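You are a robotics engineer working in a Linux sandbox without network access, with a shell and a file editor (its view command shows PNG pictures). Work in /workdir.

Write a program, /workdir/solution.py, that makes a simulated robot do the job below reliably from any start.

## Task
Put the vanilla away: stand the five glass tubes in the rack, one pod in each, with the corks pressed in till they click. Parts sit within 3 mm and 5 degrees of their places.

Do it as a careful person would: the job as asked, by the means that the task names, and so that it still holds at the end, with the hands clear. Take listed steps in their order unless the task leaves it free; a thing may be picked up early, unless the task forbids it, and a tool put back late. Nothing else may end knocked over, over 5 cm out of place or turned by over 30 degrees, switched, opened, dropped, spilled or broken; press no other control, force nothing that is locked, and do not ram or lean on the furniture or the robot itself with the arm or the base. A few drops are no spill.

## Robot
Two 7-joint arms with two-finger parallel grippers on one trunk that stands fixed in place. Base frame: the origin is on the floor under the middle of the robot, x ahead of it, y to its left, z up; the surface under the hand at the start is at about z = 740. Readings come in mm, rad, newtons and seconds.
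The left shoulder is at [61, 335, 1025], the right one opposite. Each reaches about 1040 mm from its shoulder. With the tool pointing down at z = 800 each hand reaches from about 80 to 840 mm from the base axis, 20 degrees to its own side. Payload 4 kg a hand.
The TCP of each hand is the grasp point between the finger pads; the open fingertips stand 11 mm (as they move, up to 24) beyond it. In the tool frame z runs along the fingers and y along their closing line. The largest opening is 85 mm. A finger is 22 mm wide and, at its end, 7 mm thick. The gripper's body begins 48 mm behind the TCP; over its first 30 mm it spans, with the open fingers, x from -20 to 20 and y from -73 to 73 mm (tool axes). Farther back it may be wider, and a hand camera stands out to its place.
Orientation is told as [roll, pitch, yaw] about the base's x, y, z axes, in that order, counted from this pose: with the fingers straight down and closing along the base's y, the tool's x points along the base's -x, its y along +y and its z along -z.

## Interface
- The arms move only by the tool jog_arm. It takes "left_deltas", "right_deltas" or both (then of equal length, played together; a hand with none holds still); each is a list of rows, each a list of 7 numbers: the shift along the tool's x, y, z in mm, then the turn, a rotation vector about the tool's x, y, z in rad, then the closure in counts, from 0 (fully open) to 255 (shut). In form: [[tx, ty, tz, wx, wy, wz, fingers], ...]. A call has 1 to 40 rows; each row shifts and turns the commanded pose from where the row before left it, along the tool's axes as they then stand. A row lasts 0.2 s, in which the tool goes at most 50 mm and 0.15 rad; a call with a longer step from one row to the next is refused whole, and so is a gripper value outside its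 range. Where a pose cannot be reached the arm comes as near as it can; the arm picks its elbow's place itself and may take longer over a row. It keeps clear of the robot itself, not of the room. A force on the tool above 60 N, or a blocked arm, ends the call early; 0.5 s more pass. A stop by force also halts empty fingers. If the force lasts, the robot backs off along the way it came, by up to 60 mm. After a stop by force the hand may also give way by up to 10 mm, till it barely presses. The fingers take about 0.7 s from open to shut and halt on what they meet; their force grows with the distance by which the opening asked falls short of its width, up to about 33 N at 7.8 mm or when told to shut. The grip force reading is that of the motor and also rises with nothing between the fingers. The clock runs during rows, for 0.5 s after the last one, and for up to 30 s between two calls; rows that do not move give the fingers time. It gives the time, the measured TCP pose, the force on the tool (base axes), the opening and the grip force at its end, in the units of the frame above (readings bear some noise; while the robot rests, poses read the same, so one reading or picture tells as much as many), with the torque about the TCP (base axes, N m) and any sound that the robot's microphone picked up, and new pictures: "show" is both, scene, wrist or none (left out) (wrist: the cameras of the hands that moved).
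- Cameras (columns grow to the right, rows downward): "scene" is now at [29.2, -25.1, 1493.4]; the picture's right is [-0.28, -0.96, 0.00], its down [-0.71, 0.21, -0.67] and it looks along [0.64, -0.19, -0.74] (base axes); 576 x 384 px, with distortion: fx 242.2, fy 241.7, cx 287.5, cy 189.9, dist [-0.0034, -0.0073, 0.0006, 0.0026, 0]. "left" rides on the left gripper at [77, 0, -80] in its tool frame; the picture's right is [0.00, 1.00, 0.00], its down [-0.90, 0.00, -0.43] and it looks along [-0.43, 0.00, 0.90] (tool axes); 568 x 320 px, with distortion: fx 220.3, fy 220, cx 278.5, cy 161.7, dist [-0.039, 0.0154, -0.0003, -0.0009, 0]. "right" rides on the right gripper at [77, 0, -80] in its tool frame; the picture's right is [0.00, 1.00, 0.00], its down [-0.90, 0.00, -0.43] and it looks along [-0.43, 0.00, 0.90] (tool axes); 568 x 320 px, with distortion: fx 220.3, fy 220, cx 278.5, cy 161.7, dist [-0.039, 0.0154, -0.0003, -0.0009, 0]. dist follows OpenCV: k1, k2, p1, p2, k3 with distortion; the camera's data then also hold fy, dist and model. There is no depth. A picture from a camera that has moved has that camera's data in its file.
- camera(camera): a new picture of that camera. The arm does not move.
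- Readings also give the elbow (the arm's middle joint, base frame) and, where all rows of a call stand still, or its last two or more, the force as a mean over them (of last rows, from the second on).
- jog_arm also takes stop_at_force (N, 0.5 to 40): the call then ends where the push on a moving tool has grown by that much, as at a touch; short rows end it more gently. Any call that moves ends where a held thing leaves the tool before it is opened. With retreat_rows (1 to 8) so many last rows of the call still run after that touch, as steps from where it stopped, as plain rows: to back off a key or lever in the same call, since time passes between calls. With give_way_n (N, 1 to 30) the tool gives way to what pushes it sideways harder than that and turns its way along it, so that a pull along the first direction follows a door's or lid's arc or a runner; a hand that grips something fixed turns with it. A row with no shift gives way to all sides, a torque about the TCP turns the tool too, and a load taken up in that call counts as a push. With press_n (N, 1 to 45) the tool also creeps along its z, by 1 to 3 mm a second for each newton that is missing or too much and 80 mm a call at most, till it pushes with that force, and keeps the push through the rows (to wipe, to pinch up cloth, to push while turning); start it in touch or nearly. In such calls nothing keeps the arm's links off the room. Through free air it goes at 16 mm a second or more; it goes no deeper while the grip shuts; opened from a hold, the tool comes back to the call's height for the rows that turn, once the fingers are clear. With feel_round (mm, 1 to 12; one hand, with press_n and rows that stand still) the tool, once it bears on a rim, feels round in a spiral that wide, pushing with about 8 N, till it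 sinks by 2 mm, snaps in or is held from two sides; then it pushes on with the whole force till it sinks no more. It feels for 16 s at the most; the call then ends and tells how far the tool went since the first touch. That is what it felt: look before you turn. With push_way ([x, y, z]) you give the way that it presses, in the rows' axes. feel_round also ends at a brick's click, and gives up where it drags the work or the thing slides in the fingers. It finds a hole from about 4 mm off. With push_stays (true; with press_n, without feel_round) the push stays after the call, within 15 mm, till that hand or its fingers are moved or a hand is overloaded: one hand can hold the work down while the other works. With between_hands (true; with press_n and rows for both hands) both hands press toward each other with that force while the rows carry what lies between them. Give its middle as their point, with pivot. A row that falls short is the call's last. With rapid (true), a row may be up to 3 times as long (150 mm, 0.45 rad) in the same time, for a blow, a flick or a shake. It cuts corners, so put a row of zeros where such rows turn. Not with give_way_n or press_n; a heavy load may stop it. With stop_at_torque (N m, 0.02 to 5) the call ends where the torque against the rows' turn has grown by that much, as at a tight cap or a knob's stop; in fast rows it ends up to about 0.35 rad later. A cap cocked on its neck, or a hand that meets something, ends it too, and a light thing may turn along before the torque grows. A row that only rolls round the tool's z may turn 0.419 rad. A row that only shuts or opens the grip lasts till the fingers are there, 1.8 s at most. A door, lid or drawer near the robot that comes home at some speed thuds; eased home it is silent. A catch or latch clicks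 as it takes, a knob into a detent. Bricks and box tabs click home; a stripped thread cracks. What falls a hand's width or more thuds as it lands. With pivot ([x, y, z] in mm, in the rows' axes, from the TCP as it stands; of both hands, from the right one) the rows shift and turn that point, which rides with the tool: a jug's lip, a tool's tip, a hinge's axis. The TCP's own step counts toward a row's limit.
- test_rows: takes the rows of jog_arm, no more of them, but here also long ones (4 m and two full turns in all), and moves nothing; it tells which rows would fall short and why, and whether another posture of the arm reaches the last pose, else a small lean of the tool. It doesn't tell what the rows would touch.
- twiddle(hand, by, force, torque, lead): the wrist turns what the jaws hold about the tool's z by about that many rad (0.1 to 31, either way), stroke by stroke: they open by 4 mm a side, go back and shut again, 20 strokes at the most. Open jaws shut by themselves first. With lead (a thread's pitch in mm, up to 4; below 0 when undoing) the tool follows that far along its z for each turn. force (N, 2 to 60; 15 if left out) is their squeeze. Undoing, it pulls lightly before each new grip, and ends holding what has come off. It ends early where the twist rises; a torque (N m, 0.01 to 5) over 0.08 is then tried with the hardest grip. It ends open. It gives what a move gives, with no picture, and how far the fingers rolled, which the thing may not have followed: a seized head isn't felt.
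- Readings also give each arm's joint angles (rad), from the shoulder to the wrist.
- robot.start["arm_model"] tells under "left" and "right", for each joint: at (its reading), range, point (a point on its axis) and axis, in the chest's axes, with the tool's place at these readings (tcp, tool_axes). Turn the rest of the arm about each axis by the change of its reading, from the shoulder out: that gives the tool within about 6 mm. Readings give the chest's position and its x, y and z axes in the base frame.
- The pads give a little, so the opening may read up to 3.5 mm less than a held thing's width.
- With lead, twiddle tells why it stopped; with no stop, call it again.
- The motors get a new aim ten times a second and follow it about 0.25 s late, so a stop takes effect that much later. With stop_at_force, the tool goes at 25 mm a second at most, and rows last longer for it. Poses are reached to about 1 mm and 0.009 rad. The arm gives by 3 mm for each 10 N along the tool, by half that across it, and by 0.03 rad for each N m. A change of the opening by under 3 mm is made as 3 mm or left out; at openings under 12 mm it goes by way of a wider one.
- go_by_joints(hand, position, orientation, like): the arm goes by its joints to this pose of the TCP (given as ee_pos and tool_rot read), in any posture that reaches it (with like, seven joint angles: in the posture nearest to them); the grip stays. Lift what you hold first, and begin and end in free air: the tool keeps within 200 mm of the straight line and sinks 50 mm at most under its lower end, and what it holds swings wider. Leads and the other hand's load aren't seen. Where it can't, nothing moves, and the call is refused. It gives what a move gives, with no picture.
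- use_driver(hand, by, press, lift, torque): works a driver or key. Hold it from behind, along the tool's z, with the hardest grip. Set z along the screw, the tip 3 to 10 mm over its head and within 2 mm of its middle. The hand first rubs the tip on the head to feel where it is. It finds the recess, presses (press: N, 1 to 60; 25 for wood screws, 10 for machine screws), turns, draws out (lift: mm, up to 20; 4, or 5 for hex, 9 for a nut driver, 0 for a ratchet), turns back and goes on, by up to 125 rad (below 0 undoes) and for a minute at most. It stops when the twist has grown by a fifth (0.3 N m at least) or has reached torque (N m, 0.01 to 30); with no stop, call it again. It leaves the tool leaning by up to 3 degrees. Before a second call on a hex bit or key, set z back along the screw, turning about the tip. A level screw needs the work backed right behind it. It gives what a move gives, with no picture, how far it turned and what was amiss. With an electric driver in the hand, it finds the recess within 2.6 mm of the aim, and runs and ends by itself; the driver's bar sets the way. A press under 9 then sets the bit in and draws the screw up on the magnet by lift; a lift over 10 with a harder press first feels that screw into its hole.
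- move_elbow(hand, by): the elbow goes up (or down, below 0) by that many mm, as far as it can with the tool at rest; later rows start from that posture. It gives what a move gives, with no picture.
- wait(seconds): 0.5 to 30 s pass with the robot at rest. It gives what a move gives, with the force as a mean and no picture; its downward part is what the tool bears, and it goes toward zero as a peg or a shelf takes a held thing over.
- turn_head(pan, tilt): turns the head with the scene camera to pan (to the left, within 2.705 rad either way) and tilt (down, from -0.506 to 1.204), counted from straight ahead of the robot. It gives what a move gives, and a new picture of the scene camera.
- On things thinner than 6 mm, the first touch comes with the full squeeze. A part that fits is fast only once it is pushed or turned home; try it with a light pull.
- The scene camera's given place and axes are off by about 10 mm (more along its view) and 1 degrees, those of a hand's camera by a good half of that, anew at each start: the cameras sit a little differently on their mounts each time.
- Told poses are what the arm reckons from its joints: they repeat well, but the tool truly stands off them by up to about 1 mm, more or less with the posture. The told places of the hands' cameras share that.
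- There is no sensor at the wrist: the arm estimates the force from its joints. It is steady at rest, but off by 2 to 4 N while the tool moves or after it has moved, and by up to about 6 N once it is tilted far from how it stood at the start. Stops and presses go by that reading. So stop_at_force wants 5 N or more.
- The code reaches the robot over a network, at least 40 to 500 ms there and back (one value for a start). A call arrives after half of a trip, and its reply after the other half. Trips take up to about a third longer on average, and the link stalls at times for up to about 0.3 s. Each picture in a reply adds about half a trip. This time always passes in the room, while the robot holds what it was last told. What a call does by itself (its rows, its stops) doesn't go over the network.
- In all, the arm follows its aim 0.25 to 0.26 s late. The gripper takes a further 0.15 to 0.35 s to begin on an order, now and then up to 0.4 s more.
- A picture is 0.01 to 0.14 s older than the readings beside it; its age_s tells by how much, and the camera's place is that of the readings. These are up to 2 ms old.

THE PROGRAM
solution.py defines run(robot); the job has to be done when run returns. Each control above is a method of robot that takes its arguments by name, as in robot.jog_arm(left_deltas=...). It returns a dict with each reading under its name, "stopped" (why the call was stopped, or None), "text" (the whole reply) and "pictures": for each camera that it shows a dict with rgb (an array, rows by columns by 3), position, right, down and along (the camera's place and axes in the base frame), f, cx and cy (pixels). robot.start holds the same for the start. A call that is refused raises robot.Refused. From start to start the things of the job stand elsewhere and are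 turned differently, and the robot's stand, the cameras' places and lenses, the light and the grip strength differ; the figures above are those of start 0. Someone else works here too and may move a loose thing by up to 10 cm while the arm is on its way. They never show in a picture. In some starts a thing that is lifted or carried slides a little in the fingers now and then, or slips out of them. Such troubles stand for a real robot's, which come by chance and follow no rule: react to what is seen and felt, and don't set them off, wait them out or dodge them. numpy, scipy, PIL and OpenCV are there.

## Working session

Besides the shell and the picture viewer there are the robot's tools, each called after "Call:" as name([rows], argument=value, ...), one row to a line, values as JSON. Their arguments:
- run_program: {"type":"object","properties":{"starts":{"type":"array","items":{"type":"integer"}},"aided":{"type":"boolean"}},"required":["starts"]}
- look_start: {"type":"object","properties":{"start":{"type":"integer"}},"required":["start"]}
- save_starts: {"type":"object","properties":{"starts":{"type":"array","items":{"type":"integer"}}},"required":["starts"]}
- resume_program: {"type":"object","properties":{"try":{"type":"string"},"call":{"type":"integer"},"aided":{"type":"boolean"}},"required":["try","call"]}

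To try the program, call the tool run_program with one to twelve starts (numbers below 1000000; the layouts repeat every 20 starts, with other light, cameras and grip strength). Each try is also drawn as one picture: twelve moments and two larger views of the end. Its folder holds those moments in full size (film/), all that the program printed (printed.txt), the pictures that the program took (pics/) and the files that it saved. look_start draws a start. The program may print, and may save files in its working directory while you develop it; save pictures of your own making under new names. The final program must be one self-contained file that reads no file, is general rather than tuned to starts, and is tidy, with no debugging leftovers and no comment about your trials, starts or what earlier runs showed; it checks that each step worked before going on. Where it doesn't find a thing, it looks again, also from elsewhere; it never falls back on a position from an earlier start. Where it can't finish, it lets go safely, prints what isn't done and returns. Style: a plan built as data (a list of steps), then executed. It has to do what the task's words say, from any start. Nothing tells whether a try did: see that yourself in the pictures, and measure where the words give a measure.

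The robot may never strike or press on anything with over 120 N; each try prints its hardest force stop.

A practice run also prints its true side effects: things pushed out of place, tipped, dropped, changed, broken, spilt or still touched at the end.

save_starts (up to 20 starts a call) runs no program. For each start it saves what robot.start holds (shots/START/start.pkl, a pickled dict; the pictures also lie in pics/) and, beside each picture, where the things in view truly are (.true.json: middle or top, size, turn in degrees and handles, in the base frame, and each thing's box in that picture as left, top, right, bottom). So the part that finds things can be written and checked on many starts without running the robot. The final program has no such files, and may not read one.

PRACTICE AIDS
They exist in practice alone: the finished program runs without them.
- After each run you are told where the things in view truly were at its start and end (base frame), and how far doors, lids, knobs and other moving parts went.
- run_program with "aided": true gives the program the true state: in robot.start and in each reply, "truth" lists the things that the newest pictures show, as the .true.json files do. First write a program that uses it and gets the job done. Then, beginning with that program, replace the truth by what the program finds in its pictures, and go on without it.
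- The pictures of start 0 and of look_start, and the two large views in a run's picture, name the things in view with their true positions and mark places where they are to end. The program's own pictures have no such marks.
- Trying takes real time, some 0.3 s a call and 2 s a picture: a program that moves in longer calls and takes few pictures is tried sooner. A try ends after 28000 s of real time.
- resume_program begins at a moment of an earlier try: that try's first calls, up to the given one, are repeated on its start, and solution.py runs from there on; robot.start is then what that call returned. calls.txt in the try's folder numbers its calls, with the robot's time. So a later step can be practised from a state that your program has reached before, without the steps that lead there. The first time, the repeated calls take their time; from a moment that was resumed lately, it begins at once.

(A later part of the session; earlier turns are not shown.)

```bash
cd /workdir && cat src/d_view.py src/e_find.py
```

```text
# ---------------------------------------------------------------- pictures and edges

OPPONENT = np.array([[1, 1, 1], [4, -4, 0], [0, 4, -4]], np.float32) / 3
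CAMERA_PLACE = np.array([77.0, 0.0, -80.3])
CAMERA_AXES = np.array([[0, 1, 0], [-0.9025, 0, -0.4307], [-0.4307, 0, 0.9025]]).T


def faint(brightness):
    """The slope in grey levels per pixel at which an edge counts half."""
    return 1.2 + 0.02 * brightness


def edginess(colour):
    """Each pixel's edge direction as a vector at twice the angle, of length 0 (flat) to 1 (clear edge)."""
    gx, gy = (cv2.Sobel(colour, cv2.CV_32F, *order, scale=1 / 8) for order in ((1, 0), (0, 1)))
    xx, xy, yy = (cv2.GaussianBlur(np.einsum("ijk,ijk->ij", a, b), (0, 0), 0.6)
                  for a, b in ((gx, gx), (gx, gy), (gy, gy)))
    slope = np.sqrt(xx + yy) + 1e-3
    crest = np.maximum(slope - cv2.GaussianBlur(slope, (0, 0), 2.0), 0)
    strength = crest / (crest + 0.25 * faint(colour[..., 0]) + 0.05 * slope)
    return np.dstack([xx - yy, 2 * xy]) * (strength / slope ** 2)[..., None]


def doubled(normals):
    return np.stack([normals[..., 0] ** 2 - normals[..., 1] ** 2, 2 * normals[..., 0] * normals[..., 1]], -1)


def lookup(image, pixels):
    """The image's values at any array of pixels."""
    flat = pixels.reshape(-1, 2).astype(np.float32)
    rows = np.resize(flat, (len(flat) // 256 + 1, 256, 2))
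    values = cv2.remap(image, rows, None, cv2.INTER_LINEAR)
    return values.reshape(-1, *image.shape[2:])[:len(flat)].reshape(*pixels.shape[:-1], *image.shape[2:])


class View:
    """A hand camera's picture, freed of distortion, with the tool's pose and opening at the time."""

    def __init__(self, picture, side, pose, opening, mount):
        self.K = np.array([[picture["f"], 0, picture["cx"]], [0, picture["fy"], picture["cy"]], [0, 0, 1]])
        self.size = picture["rgb"].shape[1::-1]
        maps = cv2.initUndistortRectifyMap(self.K, np.array(picture["dist"]), None, self.K, self.size, cv2.CV_32FC1)
        self.rgb = cv2.remap(picture["rgb"], *maps, cv2.INTER_CUBIC).astype(np.float32)
        self.colour = cv2.GaussianBlur(self.rgb @ OPPONENT.T, (0, 0), 0.7)
        self.sharp = edginess(self.colour)
        self.soft = cv2.GaussianBlur(self.sharp, (0, 0), 1.0)
        self.side, self.pose, self.opening = side, pose, opening
        self.remount(mount)

    def remount(self, mount):
        """Set the camera off its nominal place by a shift (mm) and a turn (degrees) in its own axes."""
        p, R = self.pose
        self.eye = p + R @ (CAMERA_PLACE + CAMERA_AXES @ mount[:3])
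        self.axes = R @ CAMERA_AXES @ spin(np.radians(mount[3:]))
        self.__dict__.pop("free", None)

    def project(self, points):
        local = (points - self.eye) @ (self.axes @ self.K.T)
        return local[..., :2] / np.maximum(local[..., 2:], 1.0)

    def trace(self, edges):
        """Pixels and unit normals of edge points."""
        pixels = self.project(edges[..., 0, :])
        way = unit(self.project(edges[..., 0, :] + 0.1 * edges[..., 1, :]) - pixels)
        return pixels, way[..., ::-1] * [1, -1]

    @cached_property
    def free(self):
        """1 where the picture shows the room, 0 at its border and on the hand's own fingers."""
        mask = np.zeros(self.size[::-1], np.float32)
        mask[4:-4, 4:-4] = 1
        (p, R), w = self.pose, self.opening / 2
        tip = FINGERTIP + 1 - 12 * (self.opening / FULL_OPENING) ** 3
        pad = list(product((-12, 12), (w, w + 8), (tip, tip - 40)))
        knuckle = list(product((-15, 15), (w + 3, w + 18), (tip - 22, tip - 60)))
        link = list(product((-15, 15), (w + 3, w + 33), (tip - 46,))) + list(product((-19, 19), (8, 75), (-70,)))
        for corners, sign in product((pad, knuckle, link), (1, -1)):
            pixels = self.project(p + np.multiply(corners, [1, sign, 1]) @ R.T)
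            cv2.fillConvexPoly(mask, cv2.convexHull(np.round(pixels).astype(np.int32)), 0)
        return mask

    @cached_property
    def tint(self):
        """The colours as logarithms against the table's, which is the brightest large patch of a warm colour."""
        logs = np.log(np.maximum(self.rgb, 0) + 6)
        warm = logs[(logs[..., 0] - logs[..., 2] > 0.25) & (self.free > 0)]
        return logs - (np.median(warm[warm.sum(1) >= np.median(warm.sum(1))], 0) if len(warm) else logs.mean((0, 1)))

    def sees(self, points, solids=()):
        """Which points lie in the picture with neither the fingers nor the solids in front of them."""
        seen = lookup(self.free, self.project(points)) > 0.5
        steps = np.r_[0.002, 0.005, np.linspace(0.1, 0.97, 40) ** 2]
        rays = points[seen, None] + (self.eye - points[seen])[:, None] * steps[:, None]
        for solid in solids:
            clear = solid.gap(rays).min(-1) > -0.2
            seen[seen], rays = clear, rays[clear]
        return seen

    def support(self, edges):
        """How well the picture bears out each edge point, from -1 to 1."""
        pixels, normals = self.trace(edges)
        return (lookup(self.sharp, pixels) * doubled(normals)).sum(-1)

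    def nearest_edges(self, pixels, normals, reach):
        """For each point, the offset along its normal to the likeliest edge, and a weight for it."""
        offsets = np.arange(-math.ceil(2 * reach) - 1, math.ceil(2 * reach) + 1.1, 0.5)
        line = pixels[:, None] + offsets[:, None] * normals[:, None]
        aside = normals[:, None, ::-1] * [1, -1]
        profile = sum(lookup(self.colour, line + s * aside) for s in (-1.5, 0, 1.5)) / 3
        slope = np.linalg.norm(np.gradient(profile, 0.5, axis=1), axis=-1)
        before, here, after = slope[:, :-2], slope[:, 1:-1], slope[:, 2:]
        peak = (here > before) & (here >= after)
        place = offsets[1:-1] + 0.25 * (after - before) / np.maximum(2 * here - before - after, 1e-6) * peak
        weight = peak * here ** 2 / (here ** 2 + (2 * faint(profile[:, 1:-1, 0])) ** 2)
        weight *= np.exp(-0.5 * (place / reach) ** 2)
        best = np.arange(len(pixels)), weight.argmax(1)
        return place[best], weight[best]


def align(views, edges_for, spread, reaches=(2, 2, 1.2, 1.2, 0.8, 0.8)):
    """The parameters for which the edges, one array for each view, lie best on the pictures' edges.

    They start at zero and are held near it according to `spread`.
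    """
    def traced(x):
        return [view.trace(edges) for view, edges in zip(views, edges_for(x))]

    x, stiffness = np.zeros(len(spread)), np.diag(1 / np.square(spread, dtype=float))
    for reach in reaches:
        nudged = [np.vstack([pixels for pixels, _ in traced(x + 0.01 * step)]) for step in np.eye(len(x))]
        now = traced(x)
        pixels, normals = (np.vstack(part) for part in zip(*now))
        offset, weight = np.hstack([view.nearest_edges(*trace, reach) for view, trace in zip(views, now)])
        J = np.column_stack([((moved - pixels) * normals).sum(1) / 0.01 for moved in nudged])
        base = weight
        for _ in range(4):
            step = np.linalg.solve(J.T * weight @ J + stiffness, J.T * weight @ offset - stiffness @ x)
            weight = base / (1 + ((J @ step - offset) / (0.6 * reach)) ** 2)
        x = x + step
    edges_for(x)
    return x


# ---------------------------------------------------------------- finding things

MAP_CORNER, MAP_CELLS, MAP_PITCH = np.array([280.0, -760.0]), (360, 760), 2.0
MARKS = {"tube": ((38, 41, 44, 47), (-7, -3, 0, 3, 7)), "pod": (tuple(range(-56, 57, 4)), (0,)),
         "cork": ((-6, 0, 6), (-7, 0, 7))}


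def steepness(eye, points):
    """How much a look from the eye counts for these points: most from straight above and from near."""
    offset = eye - points
    distance = np.linalg.norm(offset, axis=-1)
    return np.maximum(offset[..., 2] / distance - 0.5, 0) ** 2 * 1200 / distance


def map_cells(z):
    x, y = np.meshgrid(*(MAP_CORNER[i] + MAP_PITCH * np.arange(MAP_CELLS[i]) for i in range(2)))
    return np.dstack([x, y, np.full_like(x, z)]).astype(np.float32)


def top_map(views, z):
    """The views laid together at height z: their edges, and their colours as logarithms against the table's."""
    cells, total, weights = map_cells(z), 0.0, 0.002
    for view in views:
        pixels = view.project(cells).astype(np.float32)
        colour, tint, free = (cv2.remap(image, pixels, None, cv2.INTER_LINEAR)
                              for image in (view.colour, view.tint, view.free))
        weight = (cv2.erode(free, np.ones((3, 3))) * steepness(view.eye, cells))[..., None].astype(np.float32)
        total, weights = total + weight * np.dstack([edginess(colour), tint]), weights + weight
    return np.split(cv2.GaussianBlur(total / weights, (0, 0), 0.6), [2], axis=-1)


def likeness(kind, tint):
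    """From 0 to 1, how much each cell looks like a tube's label, a pod or a cork."""
    light, redness, blueness = tint.mean(-1), tint[..., 0] - tint[..., 1], tint[..., 2] - tint[..., 1]
    if kind == "pod":
        return np.clip(cv2.morphologyEx(light, cv2.MORPH_BLACKHAT, np.ones((9, 9))) / 0.5, 0, 1)
    if kind == "tube":
        return np.clip(cv2.morphologyEx(tint[..., 2], cv2.MORPH_TOPHAT, np.ones((17, 17))) / 0.9, 0, 1)
    wooden = np.clip(2 - np.hypot(redness - 0.03, blueness / 2) / 0.08, 0, 1) * np.clip(4 * light + 3, 0, 1)
    rosy = tint[..., 0] + 2 * redness
    nearby = cv2.GaussianBlur(wooden * rosy, (0, 0), 25) / (cv2.GaussianBlur(wooden, (0, 0), 25) + 1e-3)
    disc = cv2.getStructuringElement(cv2.MORPH_ELLIPSE, (17, 17))
    standing_out = cv2.morphologyEx(nearby + wooden * (rosy - nearby), cv2.MORPH_TOPHAT, disc)
    return wooden * np.clip(standing_out / 0.15, 0, 1)


def correlate(field, offsets, values):
    """For each cell, the mean product of the values and the field at these offsets from it."""
    cells = np.round(offsets[:, :2] / MAP_PITCH).astype(int)
    half = np.abs(cells).max(0)
    pattern = np.zeros((*(2 * half[::-1] + 1), field.shape[2]), np.float32)
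    np.add.at(pattern, tuple((cells + half).T[::-1]), values / len(cells))
    return sum(cv2.filter2D(field[..., c], -1, pattern[..., c], borderType=cv2.BORDER_CONSTANT)
               for c in range(field.shape[2]))


def proposals(views, shapes, count, apart, allowed=1.0):
    """The places where one of the shapes, each given at the origin, matches the views best, with their matches."""
    kind = shapes[0].kind
    maps = {z: top_map(views, z) for z in {round(shape.face()) for shape in shapes}}
    looks = {z: likeness(kind, tint)[..., None] for z, (_, tint) in maps.items() if kind in MARKS}
    best, which = np.zeros(MAP_CELLS[::-1]), np.zeros(MAP_CELLS[::-1], int)
    for i, shape in enumerate(shapes):
        z, edges = round(shape.face()), shape.edges(shape.centre + UP * 1e4)
        edges = edges[(np.abs(edges[:, 0, 2] - z) < 7) & (np.abs(edges[:, 1, 2]) < 0.8)]
        match = allowed * correlate(maps[z][0], edges[:, 0], -doubled(unit(edges[:, 1, :2])))
        if looks:
            places, aside = MARKS[kind]
            marks = shape.along(np.array(places))[:, None] + np.outer(aside, shape.side)
            match *= correlate(looks[z], marks.reshape(-1, 3), np.ones((1, 1)))
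        which[match > best], best = i, np.maximum(best, match)
    found = []
    for _ in range(count):
        row, column = np.unravel_index(best.argmax(), best.shape)
        place = MAP_CORNER + MAP_PITCH * np.array([column, row])
        found.append((float(best[row, column]), shapes[which[row, column]].shifted(np.r_[place, 0, 0, 0, 0])))
        cv2.circle(best, (int(column), int(row)), round(apart / MAP_PITCH), 0.0, -1)
    return found


def sightings(thing, views, solids=()):
    """The views that show enough of the thing, each with a mask of the edge points in sight."""
    masks = [view.sees(thing.edges(view.eye)[:, 0], [thing, *solids]) for view in views]
    return [(view, mask) for view, mask in zip(views, masks) if mask.sum() >= 14]


def supports(thing, sights):
    return np.hstack([[]] + [view.support(thing.edges(view.eye)[mask]) for view, mask in sights])


def nudge(thing, sights, offsets):
    """The thing, moved by the offset that brings its edges nearest to those in the pictures."""
    total = np.zeros(len(offsets))
    for view, mask in sights:
        pixels, normals = view.trace(edges := thing.edges(view.eye)[mask])
        field = lookup(view.soft, view.project(edges[:, 0] + offsets[:, None]))
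        total += ((field * doubled(normals)).sum(-1) - 0.06).sum(-1)
    return total.max(), thing.shifted(np.r_[offsets[total.argmax()], 0, 0, 0])


def grid(*axes):
    """Offsets for (direction, reach, step) along each of the axes."""
    offsets = np.zeros((1, 3))
    for way, reach, step in axes:
        offsets = (offsets[:, None] + np.outer(np.arange(-reach, reach + 0.01, step), way)).reshape(-1, 3)
    return offsets


def fit(thing, sights, spread, basis=np.eye(6)):
    """The thing, aligned with the pictures' edges by the shifts and turns in `basis`."""
    def edges_for(x):
        moved = thing.shifted(x @ basis)
        return [moved.edges(view.eye)[mask] for view, mask in sights]

    return thing.shifted(align([view for view, _ in sights], edges_for, spread) @ basis) if sights else thing


def best_fit(rivals, views, solids, offsets, spread, basis=np.eye(6), favour=lambda thing: 0.0):
    """The rival that the views bear out best once it is aligned with them, and its mean support."""
    nudged = [nudge(rival, sightings(rival, views, solids), offsets) for rival in rivals]
    results = []
    for _, thing in sorted(nudged, key=lambda entry: -entry[0] - favour(entry[1]))[:4]:
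        thing = fit(thing, sightings(thing, views, solids), spread, basis)
        support = supports(thing, sightings(thing, views, solids))
        results.append(((support - 0.1).sum() + favour(thing), thing, float(support.sum() / (len(support) + 3))))
    return max(results, key=lambda entry: entry[0])[1:]


def darkness(view, place):
    """How dark the darkest narrow stripe is that runs up the clear glass of a tube from this place."""
    across, stripes = unit(np.cross(UP, view.eye - place)), []
    for lean in np.linspace(-0.08, 0.08, 5):
        window = place + UP * 12 + grid((UP + lean * across, 20, 2), (across, 16, 1))
        light = cv2.blur(lookup(view.tint, view.project(window)).mean(-1).reshape(21, -1), (3, 3))
        stripes.append(np.percentile(cv2.morphologyEx(light, cv2.MORPH_BLACKHAT, np.ones((1, 13))), 40, 0)[9:-9])
    return float(np.max(stripes))


def pad_edges(view):
    """The edges of the wide open finger pads, where they stood for this view."""
    lines = (((-11, 42.5, 5), (-11, 42.5, -24)), ((11, 43.85, 5), (11, 43.85, -25)), ((11, 48.95, 6), (11, 48.95, -25)),
             ((11, 44.5, 6.75), (11, 48, 6.75)), ((11, 44.5, -27.45), (11, 48, -27.45)),
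             ((-8, 42.5, 10.05), (8, 42.5, 10.05)))
    p, R = view.pose
    edges = np.vstack([line_edge(*np.multiply(line, [1, sign, 1]), 1.2) for line in lines for sign in (1, -1)])
    return edges @ R.T + [p, np.zeros(3)]


def calibrate(views, rack):
    """One camera's mount and the rack's place for which the rack and the pads lie right in all the views.

    Also gives the mean support of the worse of the two.
    """
    masks = [view.sees(rack.edges(view.eye)[:, 0], [rack]) for view in views]
    pads = [pad_edges(view) for view in views]

    def moved(x):
        return rack.shifted([x[6], x[7], 0, 0, 0, x[8]])

    def edges_for(x, with_pads):
        for view in views:
            view.remount(x[:6])
        return [np.vstack([moved(x).edges(view.eye)[mask], *[pad] * with_pads])
                for view, mask, pad in zip(views, masks, pads)]

    def refined(x, with_pads, reaches):
        return x + align(views, lambda dx: edges_for(x + dx, with_pads), [5, 5, 5, 1, 1, 1, 10, 10, 3], reaches)

    def support(x):
        edges = edges_for(x, False)
        return [np.hstack([view.support(e) for view, e in zip(views, group)]).mean() for group in (edges, pads)]

    rough = refined(np.zeros(9), False, (8, 8, 6, 5, 4, 3, 3, 2, 2, 1.2))
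    starts = [rough + depth * np.eye(9)[2] for depth in (-4, 0, 4)]
    x = max((refined(start, True, (4, 3, 3, 2, 2, 1.2, 1.2, 0.8, 0.8)) for start in starts), key=lambda x: sum(support(x)))
    return x[:6], moved(x), min(support(x))
```

```bash
cd /workdir && cat src/f_scene.py src/g_grasp.py
```

```text
# ---------------------------------------------------------------- what is where

FLAT_SPREAD = [3, 3, 0.01, 0.01, 0.01, 2]
# How a part rests, as (tilt from upright, height of its middle over the surface).
RESTS = {"tube": ((90, 16.5), (90, 12.0)), "pod": ((90, 14.5), (90, 2.5)),
         "cork": ((0, 13.5), (180, 13.5), (90, 13.3), (67, 13.1))}
PLACED_HEIGHT = {"tube": 98.0, "pod": 89.0, "cork": 180.5}
# The least mean support for a thing to count as seen.
SEEN = {"rack": 0.2, "table": 0.1, "tray": 0.15, "board": 0.15, "card": 0.2, "tube": 0.25, "pod": 0.25, "cork": 0.17}


class Scene:
    """The fixtures, the parts that lie about, and the (kind, hole) of those that are in place."""

    def __init__(self):
        self.fixtures, self.loose, self.placed, self.doubts = {}, [], set(), []

    @property
    def rack(self):
        return self.fixtures["rack"]

    def goal(self, kind, hole):
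        return Part.resting(kind, self.rack.hole(hole, PLACED_HEIGHT[kind]), self.rack.normal)

    def standing(self, but=None):
        """The tubes and corks in the rack, except those at one hole."""
        return [self.goal(kind, hole) for kind, hole in sorted(self.placed) if kind != "pod" and hole != but]

    def obstacles(self, but=None):
        return [*self.fixtures.values(), *self.loose, *self.standing(but)]

    def level(self, place):
        """The height of the surface under a place."""
        trays = [self.fixtures[kind] for kind in ("tray", "board") if kind in self.fixtures]
        return BOARD if any(tray.gap(at_height(place, TABLE + 5)) < 4 for tray in trays) else TABLE

    def guesses(self, views, kind):
        """The likeliest places of a fixture."""
        allowed, heights = 1.0, (-10, 0, 10) if kind == "rack" else (0,)
        turns = {"rack": range(-50, 51, 2), "table": range(-8, 9), "card": range(-25, 26)}.get(kind, range(-30, 31, 2))
        if kind == "card":
            allowed = (map_cells(TABLE) - self.rack.centre)[..., 0] > 100
        shapes = [Fixture(kind, UP * (TABLE + z), normal) for normal in turns for z in heights]
        return [replace(guess, centre=at_height(guess.centre, TABLE))
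                for _, guess in proposals(views, shapes, 3, 30, allowed)]

    def find_fixture(self, views, kind):
        rivals = self.guesses(views, kind) + [self.fixtures[kind]] if kind in self.fixtures else self.guesses(views, kind)
        found, support = best_fit(rivals, views, self.standing(), grid((X, 3, 1.5), (Y, 3, 1.5)), FLAT_SPREAD)
        if support < SEEN[kind]:
            raise Setback(f"the {kind} was not found")
        self.fixtures[kind] = found

    def find_parts(self, views, kind, count):
        """The `count` likeliest loose parts of a kind, the surest first."""
        allowed = self.fixtures["table"].gap(map_cells(TABLE - 50)) < (-8 if kind == "cork" else -30)
        for tall in ("rack", "card"):
            allowed &= self.fixtures[tall].gap(map_cells(TABLE + 10)) > 3
        if kind == "cork":
            shapes = [Part.resting(kind, UP * (level + 13.5)) for level in (TABLE, BOARD)]
            shapes += [Part.resting(kind, UP * (TABLE + 16), az, 80) for az in range(0, 360, 20)]
        else:
            shapes = [Part.resting(kind, UP * (TABLE + z), az, 90) for az in range(0, 360, 4) for z in (25, 9)]
        found = []
        for match, rough in proposals(views, shapes, count + 4, 24 if kind == "cork" else 35, allowed):
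            near = [view for view in views if view.sees(rough.centre[None], [self.rack])[0]]
            near = sorted(near, key=lambda view: -steepness(view.eye, rough.centre))[:3]
            part, support = self.identify(rough, near, 8, upright=True)
            doubts = sum(dist(place[:2], part.centre[:2]) < 15 for place in self.doubts)
            found.append((match * support / (1 + doubts), part))
        parts = []
        for _, part in sorted(found, key=lambda entry: -entry[0]):
            if all(dist(part.centre, other.centre) > 1.5 * RADIUS[kind] + 5 for other in parts):
                parts.append(part)
        return parts[:count]

    def take_stock(self, views, in_hand):
        for kind in ("rack", "table", "tray", "board", "card"):
            self.find_fixture(views, kind)
        self.loose = []
        for kind in RESTS:
            count = 5 - sum(placed == kind for placed, _ in self.placed) - in_hand.count(kind)
            self.loose += self.find_parts(views, kind, count) if count else []

    def identify(self, rough, views, reach, upright=False):
        """How a part rests within `reach` of its rough place, and its mean support."""
        kind, way = rough.kind, heading(rough.az)
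        level, solids = self.level(rough.centre), [self.rack, *self.standing()]
        if kind == "cork":
            ways = [(az, *rest) for rest in RESTS[kind][:1 if upright else 4]
                    for az in (range(0, 360, 20) if rest[0] % 180 else (0,))]
            offsets, spread = grid((X, reach, 1.5), (Y, reach, 1.5)), [3, 3, 1, 0.1, 0.1, 8]
        else:
            ways = [(rough.az + az + flip, *rest) for rest in RESTS[kind] for az in (-2.5, 0, 2.5) for flip in (0, 180)]
            offsets, spread = grid((way, 2 * reach, 2), (np.cross(UP, way), reach, 1.5)), [3, 3, 2, 0.5, 0.5, 3]
        rivals = [Part.resting(kind, at_height(rough.centre, level + height), az, tilt) for az, tilt, height in ways]
        return best_fit(rivals, views, solids, offsets, spread)

    def look_again(self, part, views):
        """A loose part as close views show it; the last of them has to bear it out."""
        found, support = self.identify(part, views, 9)
        if support < SEEN[part.kind]:
            self.doubts += [part.centre] * (len(views) == 1)
            raise Lost(f"the {part.kind} is not where it was seen")
        self.loose[self.loose.index(part)] = found
        self.check(found, views[-1])
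        return found

    def check(self, part, view):
        """Make sure that a loose part still lies where it was found."""
        offsets = grid((X, 1.5, 0.75), (Y, 1.5, 0.75))
        if best_fit([part], [view], [self.rack], offsets, [1, 1, 0.3, 0.1, 0.1, 0.5])[1] < 0.6 * SEEN[part.kind]:
            raise Lost(f"the {part.kind} has been moved")

    def follow_rack(self, views, solids):
        """Keep up with the rack where it has been nudged."""
        offsets = grid((X, 4, 1), (Y, 4, 1))
        found, support = best_fit([self.rack], views, [*solids, *self.standing()], offsets, FLAT_SPREAD)
        if support < SEEN["rack"]:
            raise Lost("the rack is not where it was seen")
        self.fixtures["rack"] = self.rack.toward(found, 1.0 if dist(found.centre, self.rack.centre) > 3 else 0.5)

    def in_hand(self, held, pose, views, pivot):
        """How the held part sits in the fingers, where it may have slid or turned."""
        part, R = held.from_tool(*pose), pose[1]
        rivals = [part.pivoted(pivot, turn(R[:, 1], a)) for a in (-8, -4, 0, 4, 8)]
        offsets = grid((R[:, 0], 9, 1), (R[:, 2], 7, 1))
        spread = [3, 0.5, 3, 0.3, 3, 2 if held.kind == "pod" else 0.3]
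        found, support = best_fit(rivals, views, [self.rack], offsets, spread, np.kron(np.eye(2), R.T))
        return found.to_tool(*pose) if support > SEEN[held.kind] and dist(found.foot, part.foot) > 3 else held

    def shows(self, view, kind, hole):
        """Whether a view from nearby shows a part in its place."""
        goal = self.goal(kind, hole)
        if kind == "pod":
            return darkness(view, goal.centre) > 0.15
        offsets = grid((X, 2, 1), (Y, 2, 1))
        return best_fit([goal], [view], [self.rack], offsets, [2, 2, 2, 1, 1, 0.1])[1] > SEEN[kind]


# ---------------------------------------------------------------- ways to take and to place a part

GRAB = {"tube": 25.0, "pod": 25.5, "cork": 6.0}
OPENING = {"tube": 35.0, "pod": 22.0, "cork": 39.0}
GRIP_WIDTH = {"tube": (21.0, 27.0), "pod": (3.5, 11.0), "cork": (23.5, 29.0)}
ENTRY = {"tube": RACK_TOP, "pod": MOUTH, "cork": MOUTH}
HOVER, FINGER_HALF_WIDTH = 22.0, 11.0
# From which side the hand comes to the rack: degrees off its normal, toward the arm's own side.
SWINGS = (45, 55, 35, 65, 20, 75, 0, 90, -20)
# With less bend than this (rad) the wrist is near its singularity and strays from straight lines.
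WRIST_BEND = 0.3


@dataclass(eq=False)
class Grasp:
    """A pose to close the fingers in, and the part as they will then hold it, in the tool frame."""
    side: str
    p: np.ndarray
    R: np.ndarray
    held: Part


def pinched(part):
    """A part in the tool frame as the closing pads leave it: centred between them and parallel to them."""
    s = GRAB[part.kind]
    tangent = unit(part.along(s + 1) - part.along(s - 1))
    part = part.pivoted(s, spin(np.cross(tangent, unit(tangent * [1, 0, 1]))))
    return part.shifted([0, -part.along(s)[1], 0, 0, 0, 0])


def upright_tilt(held):
    """The hand's tilt at which the held part stands upright."""
    return math.degrees(math.atan2(held.axis[0], -held.axis[2]))


def styles(part):
    """The hand's (flip, tilt, bank about the part's axis) for which the pads close across the part."""
    if part.kind != "cork":
        return product((0, 180) if part.kind == "pod" else (0,), (0, -12, 8), (0, 8, -8, 15, -15, 25, -25))
    if part.lying:
        return product((0, 180), (0, -15, 15, -30, 30, 45), (0, 15, -15))
    return product((0,), (12, 25) if part.axis[2] > 0 else (45, -30), range(-180, 180, 30))


def grasps(part, obstacles, like=None):
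    """The grasps of a part that are within reach and touch nothing else, the best first."""
    near = [thing for thing in obstacles if thing is not part and thing.gap(part.centre) < 220]
    cloud, rated = hand_cloud(round(OPENING[part.kind])), []
    for flip, tilt, bank in styles(part):
        R = turn(part.axis, bank) @ tool_axes(part.az + flip, tilt)
        taken = replace(part, axis=-part.axis) if part.kind == "pod" and flip else part
        for shallow in (0, 3, 5.5, 8):
            p = taken.along(GRAB[part.kind]) - R[:, 2] * PINCH + UP * shallow
            room = clearance([(p + UP * z, R) for z in (0, 15, 35, 70)], cloud, near)
            if room > 0.4:
                break
        for side in SIDES:
            postures = [posture(side, p + UP * z, R) for z in (0, 30)]
            if room > 0.4 and all(q is not None for q in postures):
                grasp = Grasp(side, p, R, pinched(taken.to_tool(p, R)))
                cost = 1.2 * shallow - min(room, 5) + 0.04 * angle(R[:, 2], -UP) + 0.01 * abs(azimuth(R[:, 0]))
                cost += 2 * (abs(postures[0][5]) < WRIST_BEND) - 0.01 * OUTWARD[side] * p[1]
                cost += 0.03 * abs(upright_tilt(grasp.held)) * (part.kind == "cork")
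                if like:
                    cost += 0.03 * apart(like.R, R) + 2 * (side != like.side)
                rated.append((cost, grasp))
    return [grasp for _, grasp in sorted(rated, key=lambda entry: entry[0])]


def depth(held):
    """How far the held part's foot has to go in beyond its entry; a pod goes as far as the fingers let it."""
    if held.kind == "pod":
        return (UP * PINCH - held.foot) @ held.axis - FINGER_HALF_WIDTH
    return ENTRY[held.kind] - PLACED_HEIGHT[held.kind] + HALF_LENGTH[held.kind] - (held.kind == "cork")


def handy(side, poses, cloud, obstacles, margin, bend=0.0):
    """Whether the arm reaches all these poses, and keeps the margin there."""
    postures = (posture(side, *pose) for pose in poses)
    return all(q is not None and abs(q[5]) >= bend for q in postures) and clearance(poses, cloud, obstacles) > margin


def placing(side, held, scene, hole):
    """The best pose that holds the part upright just over its entry, or None."""
    tilt, cloud = upright_tilt(held), hand_cloud(round(OPENING[held.kind]))
    if not -70 < tilt < 105:
        return None
    for bend, swing in product((WRIST_BEND, 0), SWINGS):
        R = tool_axes(scene.rack.normal - OUTWARD[side] * swing + 180 * (tilt < -20), tilt)
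        R = spin(np.cross(R @ held.axis, UP)) @ R
        p = scene.rack.hole(hole, ENTRY[held.kind] + HOVER) - R @ held.foot
        column = [(p - UP * z, R) for z in (-15, HOVER, HOVER + depth(held) - 7)]
        if handy(side, column, cloud, scene.obstacles(but=hole), 3, bend):
            return p, R
    return None


def resting_place(arm, scene):
    """A pose that sets the held part down on a free spot: a cork as near upright as may be, the others flat."""
    held, cloud = arm.held, np.vstack([hand_cloud(60), arm.held.cloud()])
    tilt = np.clip(upright_tilt(held), -30, 45) if held.kind == "cork" else upright_tilt(held) - 90
    spots = sorted(product(range(420, 760, 25), range(-450, 451, 25)), key=lambda s: dist(s, (540, OUTWARD[arm.side] * 130)))
    for spot in (at_height(spot, TABLE) for spot in spots):
        if scene.fixtures["table"].gap(spot - UP * 50) > -49 or scene.fixtures["tray"].gap(spot) < 40:
            continue
        for az in (0, -45, 45, -90, 90):
            R = tool_axes(az + 180 * (tilt < -20), tilt)
            p = at_height(spot - R @ held.centre, scene.level(spot) - (cloud @ R.T)[:, 2].min())
            raised = [(p + UP * z, R) for z in (26, 60)]
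            if posture(arm.side, p, R) is not None and handy(arm.side, raised, cloud, scene.obstacles(), 25):
                return p, R
    raise Setback(f"no free spot for the {held.kind}")
```

```bash
cd /workdir && cat src/h_job.py
```

```text
# ---------------------------------------------------------------- the job

# Where each hand's camera surveys the table from, as (x, y toward the arm's own side).
LOOKOUTS = ((450, 330), (450, 110), (700, 110), (700, 330), (700, 510), (450, 510))
# How each hand's camera looks at the rack to be calibrated, as (swing, tilt, roll, distance).
CALIBRATION_LOOKS = ((20, 15, 0, 230), (40, 20, 80, 230), (30, 20, -70, 230), (50, 60, 0, 210))
PRESS_EDGE, PRESS_TILT, PRESS_LIMIT = np.array([-FINGER_HALF_WIDTH, 0, FINGERTIP]), 25, 40.0


class Job:
    """The two arms, what is known of the table, and the actions that the plan is made of."""

    def __init__(self, robot):
        self.arms = {side: Arm(robot, side) for side in SIDES}
        self.scene, self.stale, self.surveys, self.tries = Scene(), True, 0, 0

    def other(self, arm):
        return next(other for other in self.arms.values() if other is not arm)

    def holder(self):
        return next((arm for arm in self.arms.values() if arm.held), None)

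    def nearest_first(self, place):
        return sorted(self.arms.values(), key=lambda arm: -OUTWARD[arm.side] * place[1])

    # moving through free air

    def way(self, arm, p, R, opening):
        """The lowest sweep to the pose that keeps clear of everything, or None. Near its ends less room will do."""
        obstacles, cloud = self.scene.obstacles() + self.other(arm).limbs(), arm.cloud(opening)
        ends = [(pose[0], clearance([pose], cloud, obstacles) - 1.5) for pose in (arm.aim, (p, R))]
        lowest = (max if self.stale else min)(p[2], arm.aim[0][2])
        for height in np.arange(lowest, max(lowest, 1120) + 21, 20):
            if legs := arm.sweep(p, R, height):
                rise, cross, sink = legs
                margins = [min(22, *(room + 0.2 * dist(place, end) for end, room in ends)) for place, _ in cross]
                if (np.all(clearances(cross, cloud, obstacles) > margins)
                        and min((place + cloud @ axes.T)[:, 2].min() for place, axes in cross) > TABLE + 55
                        and all(clearance(leg, cloud, obstacles) > min(4, room) for leg, (_, room) in zip((rise, sink), ends))):
                    return legs
        return None

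    def travel(self, arm, p, R, opening=None):
        """Sweep to the pose; the other hand, if empty, makes room first."""
        other, opening = self.other(arm), arm.opening if opening is None or arm.held else opening
        if not other.held and (clearance([(p, R), (p - UP * 80, R)], arm.cloud(opening), other.limbs()) < 25
                               or not self.way(arm, p, R, opening)):
            self.park(other)
        self.sweep(arm, p, R, opening)

    def sweep(self, arm, p, R, opening):
        legs = self.way(arm, p, R, opening)
        if legs is None:
            raise Setback(f"no free way for the {arm.side} hand")
        rise, cross, sink = legs
        arm.opening = opening
        arm.follow(rise + cross)
        q = posture(arm.side, *cross[-1])
        if abs(arm.read("joint angles")[2] - q[2]) > 0.7 or not arm.is_at(*cross[-1], 12, 5):
            if clearance(cross[-1:], arm.cloud(), self.scene.obstacles()) > 45:
                arm.by_joints(*cross[-1], q)
        if not arm.is_at(*cross[-1], 12, 5):
            raise Setback(f"the {arm.side} arm does not reach its pose")
        arm.follow(sink)

    def park(self, arm):
        p, R = np.array([470.0, OUTWARD[arm.side] * 430, 1030]), tool_axes(0, 15)
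        if not arm.is_at(p, R, 20, 10):
            self.sweep(arm, p, R, arm.opening)

    def go_to_one_of(self, arm, poses, opening, margin=15):
        """Travel to the first of the poses that is within reach and free. Tells whether there was one."""
        other = self.other(arm)
        obstacles = self.scene.obstacles() + (other.limbs() if other.held else [])
        for p, R in poses:
            if handy(arm.side, [(p, R)], arm.cloud(opening), obstacles, margin):
                self.travel(arm, p, R, opening)
                return True
        return False

    # looking

    def survey(self):
        """Pictures of the whole table from above, each time from somewhat other places."""
        R, views = tool_axes(0, 25), []
        aside = heading(137 * self.surveys) * min(self.surveys, 1) * 30
        self.surveys += 1
        for arm, (x, y) in product(self.arms.values(), LOOKOUTS):
            eye = np.array([x, OUTWARD[arm.side] * y, 1150 if arm.held else 1085]) + aside
            if self.go_to_one_of(arm, [(within_reach(arm.side, eye - R @ CAMERA_PLACE, R), R)], FULL_OPENING):
                views.append(arm.look())
        return views

    def calibrate(self):
        """Find the rack, learn from it how the hands' cameras sit, and find everything else."""
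        self.scene, self.stale = Scene(), True
        views, racks = self.survey(), []
        rough = self.scene.fixtures["rack"] = self.scene.guesses(views, "rack")[0]
        for arm in self.arms.values():
            out, looks = OUTWARD[arm.side], []
            for swing, tilt, roll, distance in CALIBRATION_LOOKS:
                R = tool_axes(-out * (swing + 5 * self.tries), tilt, out * roll)
                p = rough.hole(2) - R @ (unit([-0.3, 0, 0.95]) * distance + CAMERA_PLACE)
                if self.go_to_one_of(arm, [(p, R), (p + UP * 30, R)], FULL_OPENING):
                    looks.append(arm.look())
            self.park(arm)
            if len(looks) < 2:
                raise Lost("the rack is out of reach")
            arm.mount, rack, support = calibrate(looks, rough)
            if support < SEEN["rack"]:
                raise Lost("the rack was not found")
            racks.append(rack)
            views += looks
        if dist(racks[0].centre, racks[1].centre) > 4:
            raise Lost("the two cameras disagree about the rack")
        for view in views:
            view.remount(self.arms[view.side].mount)
        self.scene.fixtures["rack"] = racks[0].toward(racks[1], 0.5)
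        self.scene.take_stock(views, [])
        self.stale = False

    def refresh(self):
        if self.stale:
            self.scene.take_stock(self.survey(), [arm.held.kind for arm in self.arms.values() if arm.held])
            self.stale = False

    def witness(self, arm, hole):
        """A picture of the hole from this arm's side, as a list that is empty where it can't get there."""
        out, rack, poses = OUTWARD[arm.side], self.scene.rack, []
        for distance, swing in product((185, 230), np.roll((45, 30, 60), -self.tries)):
            az = rack.normal - out * swing
            R = tool_axes(az - out * 5, 40, out * 90)
            poses.append((rack.hole(hole, RACK_TOP + 205) - heading(az) * distance - R @ CAMERA_PLACE, R))
        return [arm.look()] if self.go_to_one_of(arm, poses, 10) else []

    def is_in_place(self, arms, kind, hole):
        """Whether the first of the arms that can look at the hole sees a part in its place there."""
        for arm in arms:
            for view in self.witness(arm, hole):
                return self.scene.shows(view, kind, hole)
        raise Setback(f"hole {hole + 1} can't be looked at")

    # taking

    def choose_grasp(self, part, hole, like=None):
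        """The best grasp from which the part can go to its place, else the best at all, else None."""
        options = grasps(part, self.scene.obstacles(), like)
        direct = (grasp for grasp in options if placing(grasp.side, grasp.held, self.scene, hole))
        return next(direct, options[0] if options else None)

    def take(self, kind, hole):
        for part in self.scene.loose:
            if part.kind == kind and (grasp := self.choose_grasp(part, hole)):
                break
        else:
            raise Lost(f"no {kind} was found that can be taken")
        arm, R, opening = self.arms[grasp.side], grasp.R, OPENING[kind]
        asides = [(within_reach(arm.side, part.centre - R @ [-5, y, z], R), R)
                  for z in (115, 160, 210) for y in np.array([-90, 90]) * (-1) ** self.tries * OUTWARD[arm.side]]
        views = [arm.look()] if self.go_to_one_of(arm, asides, opening, 22) else []
        for _ in range(4):
            if views:
                part = self.scene.look_again(part, views[:1] + views[1:][-1:])
                hovered, grasp = grasp, self.choose_grasp(part, hole, grasp)
                if grasp is None:
                    raise Lost(f"the {kind} can't be taken where it lies")
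                if len(views) > 1 and grasp.side == arm.side and dist(grasp.p, hovered.p) < 8 and apart(grasp.R, hovered.R) < 8:
                    return self.close_on(arm, part, grasp)
            arm = self.arms[grasp.side]
            self.travel(arm, within_reach(arm.side, grasp.p + UP * 70, grasp.R), grasp.R, opening)
            views.append(arm.look())
        raise Lost(f"the {kind} is seen differently at each look")

    def close_on(self, arm, part, grasp):
        kind = part.kind
        arm.steer(grasp.p + UP * 28, grasp.R)
        try:
            if arm.feel_down(28) > 4:
                raise Setback(f"something is in the way of the fingers at the {kind}")
            arm.steer(at_height(grasp.p, max(grasp.p[2], arm.pose()[0][2] + 0.5 * (arm.reply["stopped"] is not None))), grasp.R)
            self.scene.check(part, arm.look())
            p, R = arm.pose()
            if not GRIP_WIDTH[kind][0] < arm.grip(0) < GRIP_WIDTH[kind][1]:
                arm.grip(OPENING[kind])
                self.scene.doubts.append(part.centre)
                raise Lost(f"the fingers did not close on a {kind}")
            self.scene.loose.remove(part)
            arm.held = pinched(grasp.held.from_tool(grasp.p, grasp.R).to_tool(p, R))
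        finally:
            arm.shift(UP * 50)
        return arm

    # placing

    def line_up(self, arm, hole):
        """Bring the held part over its entry, and see how it sits in the fingers and where the rack stands."""
        for looks in range(5):
            pose = placing(arm.side, arm.held, self.scene, hole)
            if pose is None:
                return False
            if looks and arm.is_at(*pose, 7, 5):
                arm.steer(*pose)
                return True
            self.travel(arm, *pose)
            views = self.witness(self.other(arm), hole) if abs(upright_tilt(arm.held)) > 35 else []
            views.append(arm.look())
            self.scene.follow_rack(views, arm.limbs())
            arm.held = self.scene.in_hand(arm.held, arm.pose(), views, GRAB[arm.held.kind])
        raise Setback(f"the {arm.held.kind} is seen differently at each look")

    def insert(self, arm):
        """Lower the held part into its place, let go and draw back."""
        kind, top = arm.held.kind, arm.aim[0]
        beyond = {"tube": 6, "pod": 0, "cork": 4}[kind]
        short = arm.feel_down(HOVER + depth(arm.held) + beyond, 4 if kind == "cork" else 10) - beyond
        if short > 4 and kind != "pod":
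            short -= arm.feel_round()
        if short > 5:
            arm.shift(top - arm.aim[0])
            raise Setback(f"the {kind} met something {short:.0f} mm above its place")
        arm.held = None
        arm.grip(OPENING[kind] - 4)
        arm.shift(UP * 10 - arm.aim[1][:, 2] * 55)

    def set_down(self, arm):
        p, R = resting_place(arm, self.scene)
        self.travel(arm, within_reach(arm.side, p + UP * 60, R), R)
        arm.steer(p + UP * 25, R)
        arm.feel_down(28, 4)
        part, arm.held = arm.held.from_tool(*arm.pose()), None
        arm.grip(60)
        arm.shift(UP * 70)
        self.scene.loose.insert(0, Part.resting(part.kind, part.centre, azimuth(part.axis), 90))

    def put(self, kind, hole):
        """Fetch a part and put it in its place; one that lies awkwardly is first set down another way."""
        arms = self.nearest_first(self.scene.rack.hole(hole))
        if (kind, hole) in self.scene.placed:
            return
        if not (self.tries and not self.holder() and self.is_in_place(arms, kind, hole)):
            self.refresh()
            arm = self.holder() or self.take(kind, hole)
            if not self.line_up(arm, hole):
                self.set_down(arm)
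                raise Setback(f"the {kind} had to be set down to be taken anew")
            self.insert(arm)
            self.scene.placed.add((kind, hole))
            if kind != "cork" and not self.is_in_place([self.other(arm), arm], kind, hole):
                self.scene.placed.remove((kind, hole))
                raise Lost(f"the {kind} is not seen in its place")
        self.scene.placed.add((kind, hole))

    def press(self, hole):
        """Press a cork in with the shut fingertips till it clicks."""
        self.put("cork", hole)
        self.refresh()
        top = self.scene.goal("cork", hole).top
        for arm, swing in product(self.nearest_first(top), SWINGS):
            R = tool_axes(self.scene.rack.normal - OUTWARD[arm.side] * swing, PRESS_TILT)
            p = top + UP * 15 - R @ PRESS_EDGE
            if handy(arm.side, [(p + UP * z, R) for z in (-10, 30)], hand_cloud(0), self.scene.obstacles(), 2):
                break
        else:
            raise Setback(f"cork {hole + 1} is out of reach")
        self.travel(arm, p + UP * 20, R, 0)
        arm.steer(p, R)
        start, idle, arm.heard = arm.aim[0], arm.read("wrist_force")[2], ""
        try:
            if abs(arm.feel_down(23, 4) - 8) > 5:
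                self.scene.placed.remove(("cork", hole))
                raise Lost("the cork is not felt where it should be")
            while "snap" not in arm.heard:
                if arm.read("wrist_force")[2] - idle > PRESS_LIMIT or start[2] - arm.aim[0][2] > 45:
                    raise Setback("the cork did not click")
                arm.shift(-UP * 2.5)
        finally:
            arm.shift(start + UP * 20 - arm.aim[0])

    def let_go(self):
        if arm := self.holder():
            self.set_down(arm)

    def withdraw(self):
        self.let_go()
        for arm in self.arms.values():
            self.park(arm)


# ---------------------------------------------------------------- the plan

TRIES = 6


@dataclass
class Step:
    name: str
    action: object
    arguments: tuple = ()
    needs: tuple = ()


def make_plan():
    """Tubes go in toward the left arm's side and pods toward the right arm's, so that the hands pass over nothing."""
    look = Step("find the rack and the parts", Job.calibrate)
    tubes = [Step(f"stand a tube in hole {k + 1}", Job.put, ("tube", k), (look,)) for k in range(5)]
    pods = [Step(f"put a pod in tube {k + 1}", Job.put, ("pod", k), (tubes[k],)) for k in range(5)]
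    plan = [look, *tubes, *reversed(pods)]
    for k in range(5):
        cork = Step(f"set a cork in tube {k + 1}", Job.put, ("cork", k), (pods[k],))
        plan += [cork, Step(f"press the cork of tube {k + 1} till it clicks", Job.press, (k,), (cork,))]
    return plan + [Step("take the hands clear", Job.withdraw)]


def attempt(robot, job, step):
    """Try a step till it works or the tries are used up. Tells whether it worked."""
    for job.tries in range(TRIES):
        try:
            step.action(job, *step.arguments)
            return True
        except (Setback, robot.Refused) as trouble:
            print(f"{step.name}: {trouble}")
            job.stale |= isinstance(trouble, Lost)
    return False


def run(robot):
    job, plan, done = Job(robot), make_plan(), []
    for step in plan:
        if all(need in done for need in step.needs) and attempt(robot, job, step):
            done.append(step)
        else:
            attempt(robot, job, Step("let go", Job.let_go))
    missing = [step.name for step in plan if step not in done]
    print("Not done: " + "; ".join(missing) if missing else "All five tubes are filled and corked.")
```

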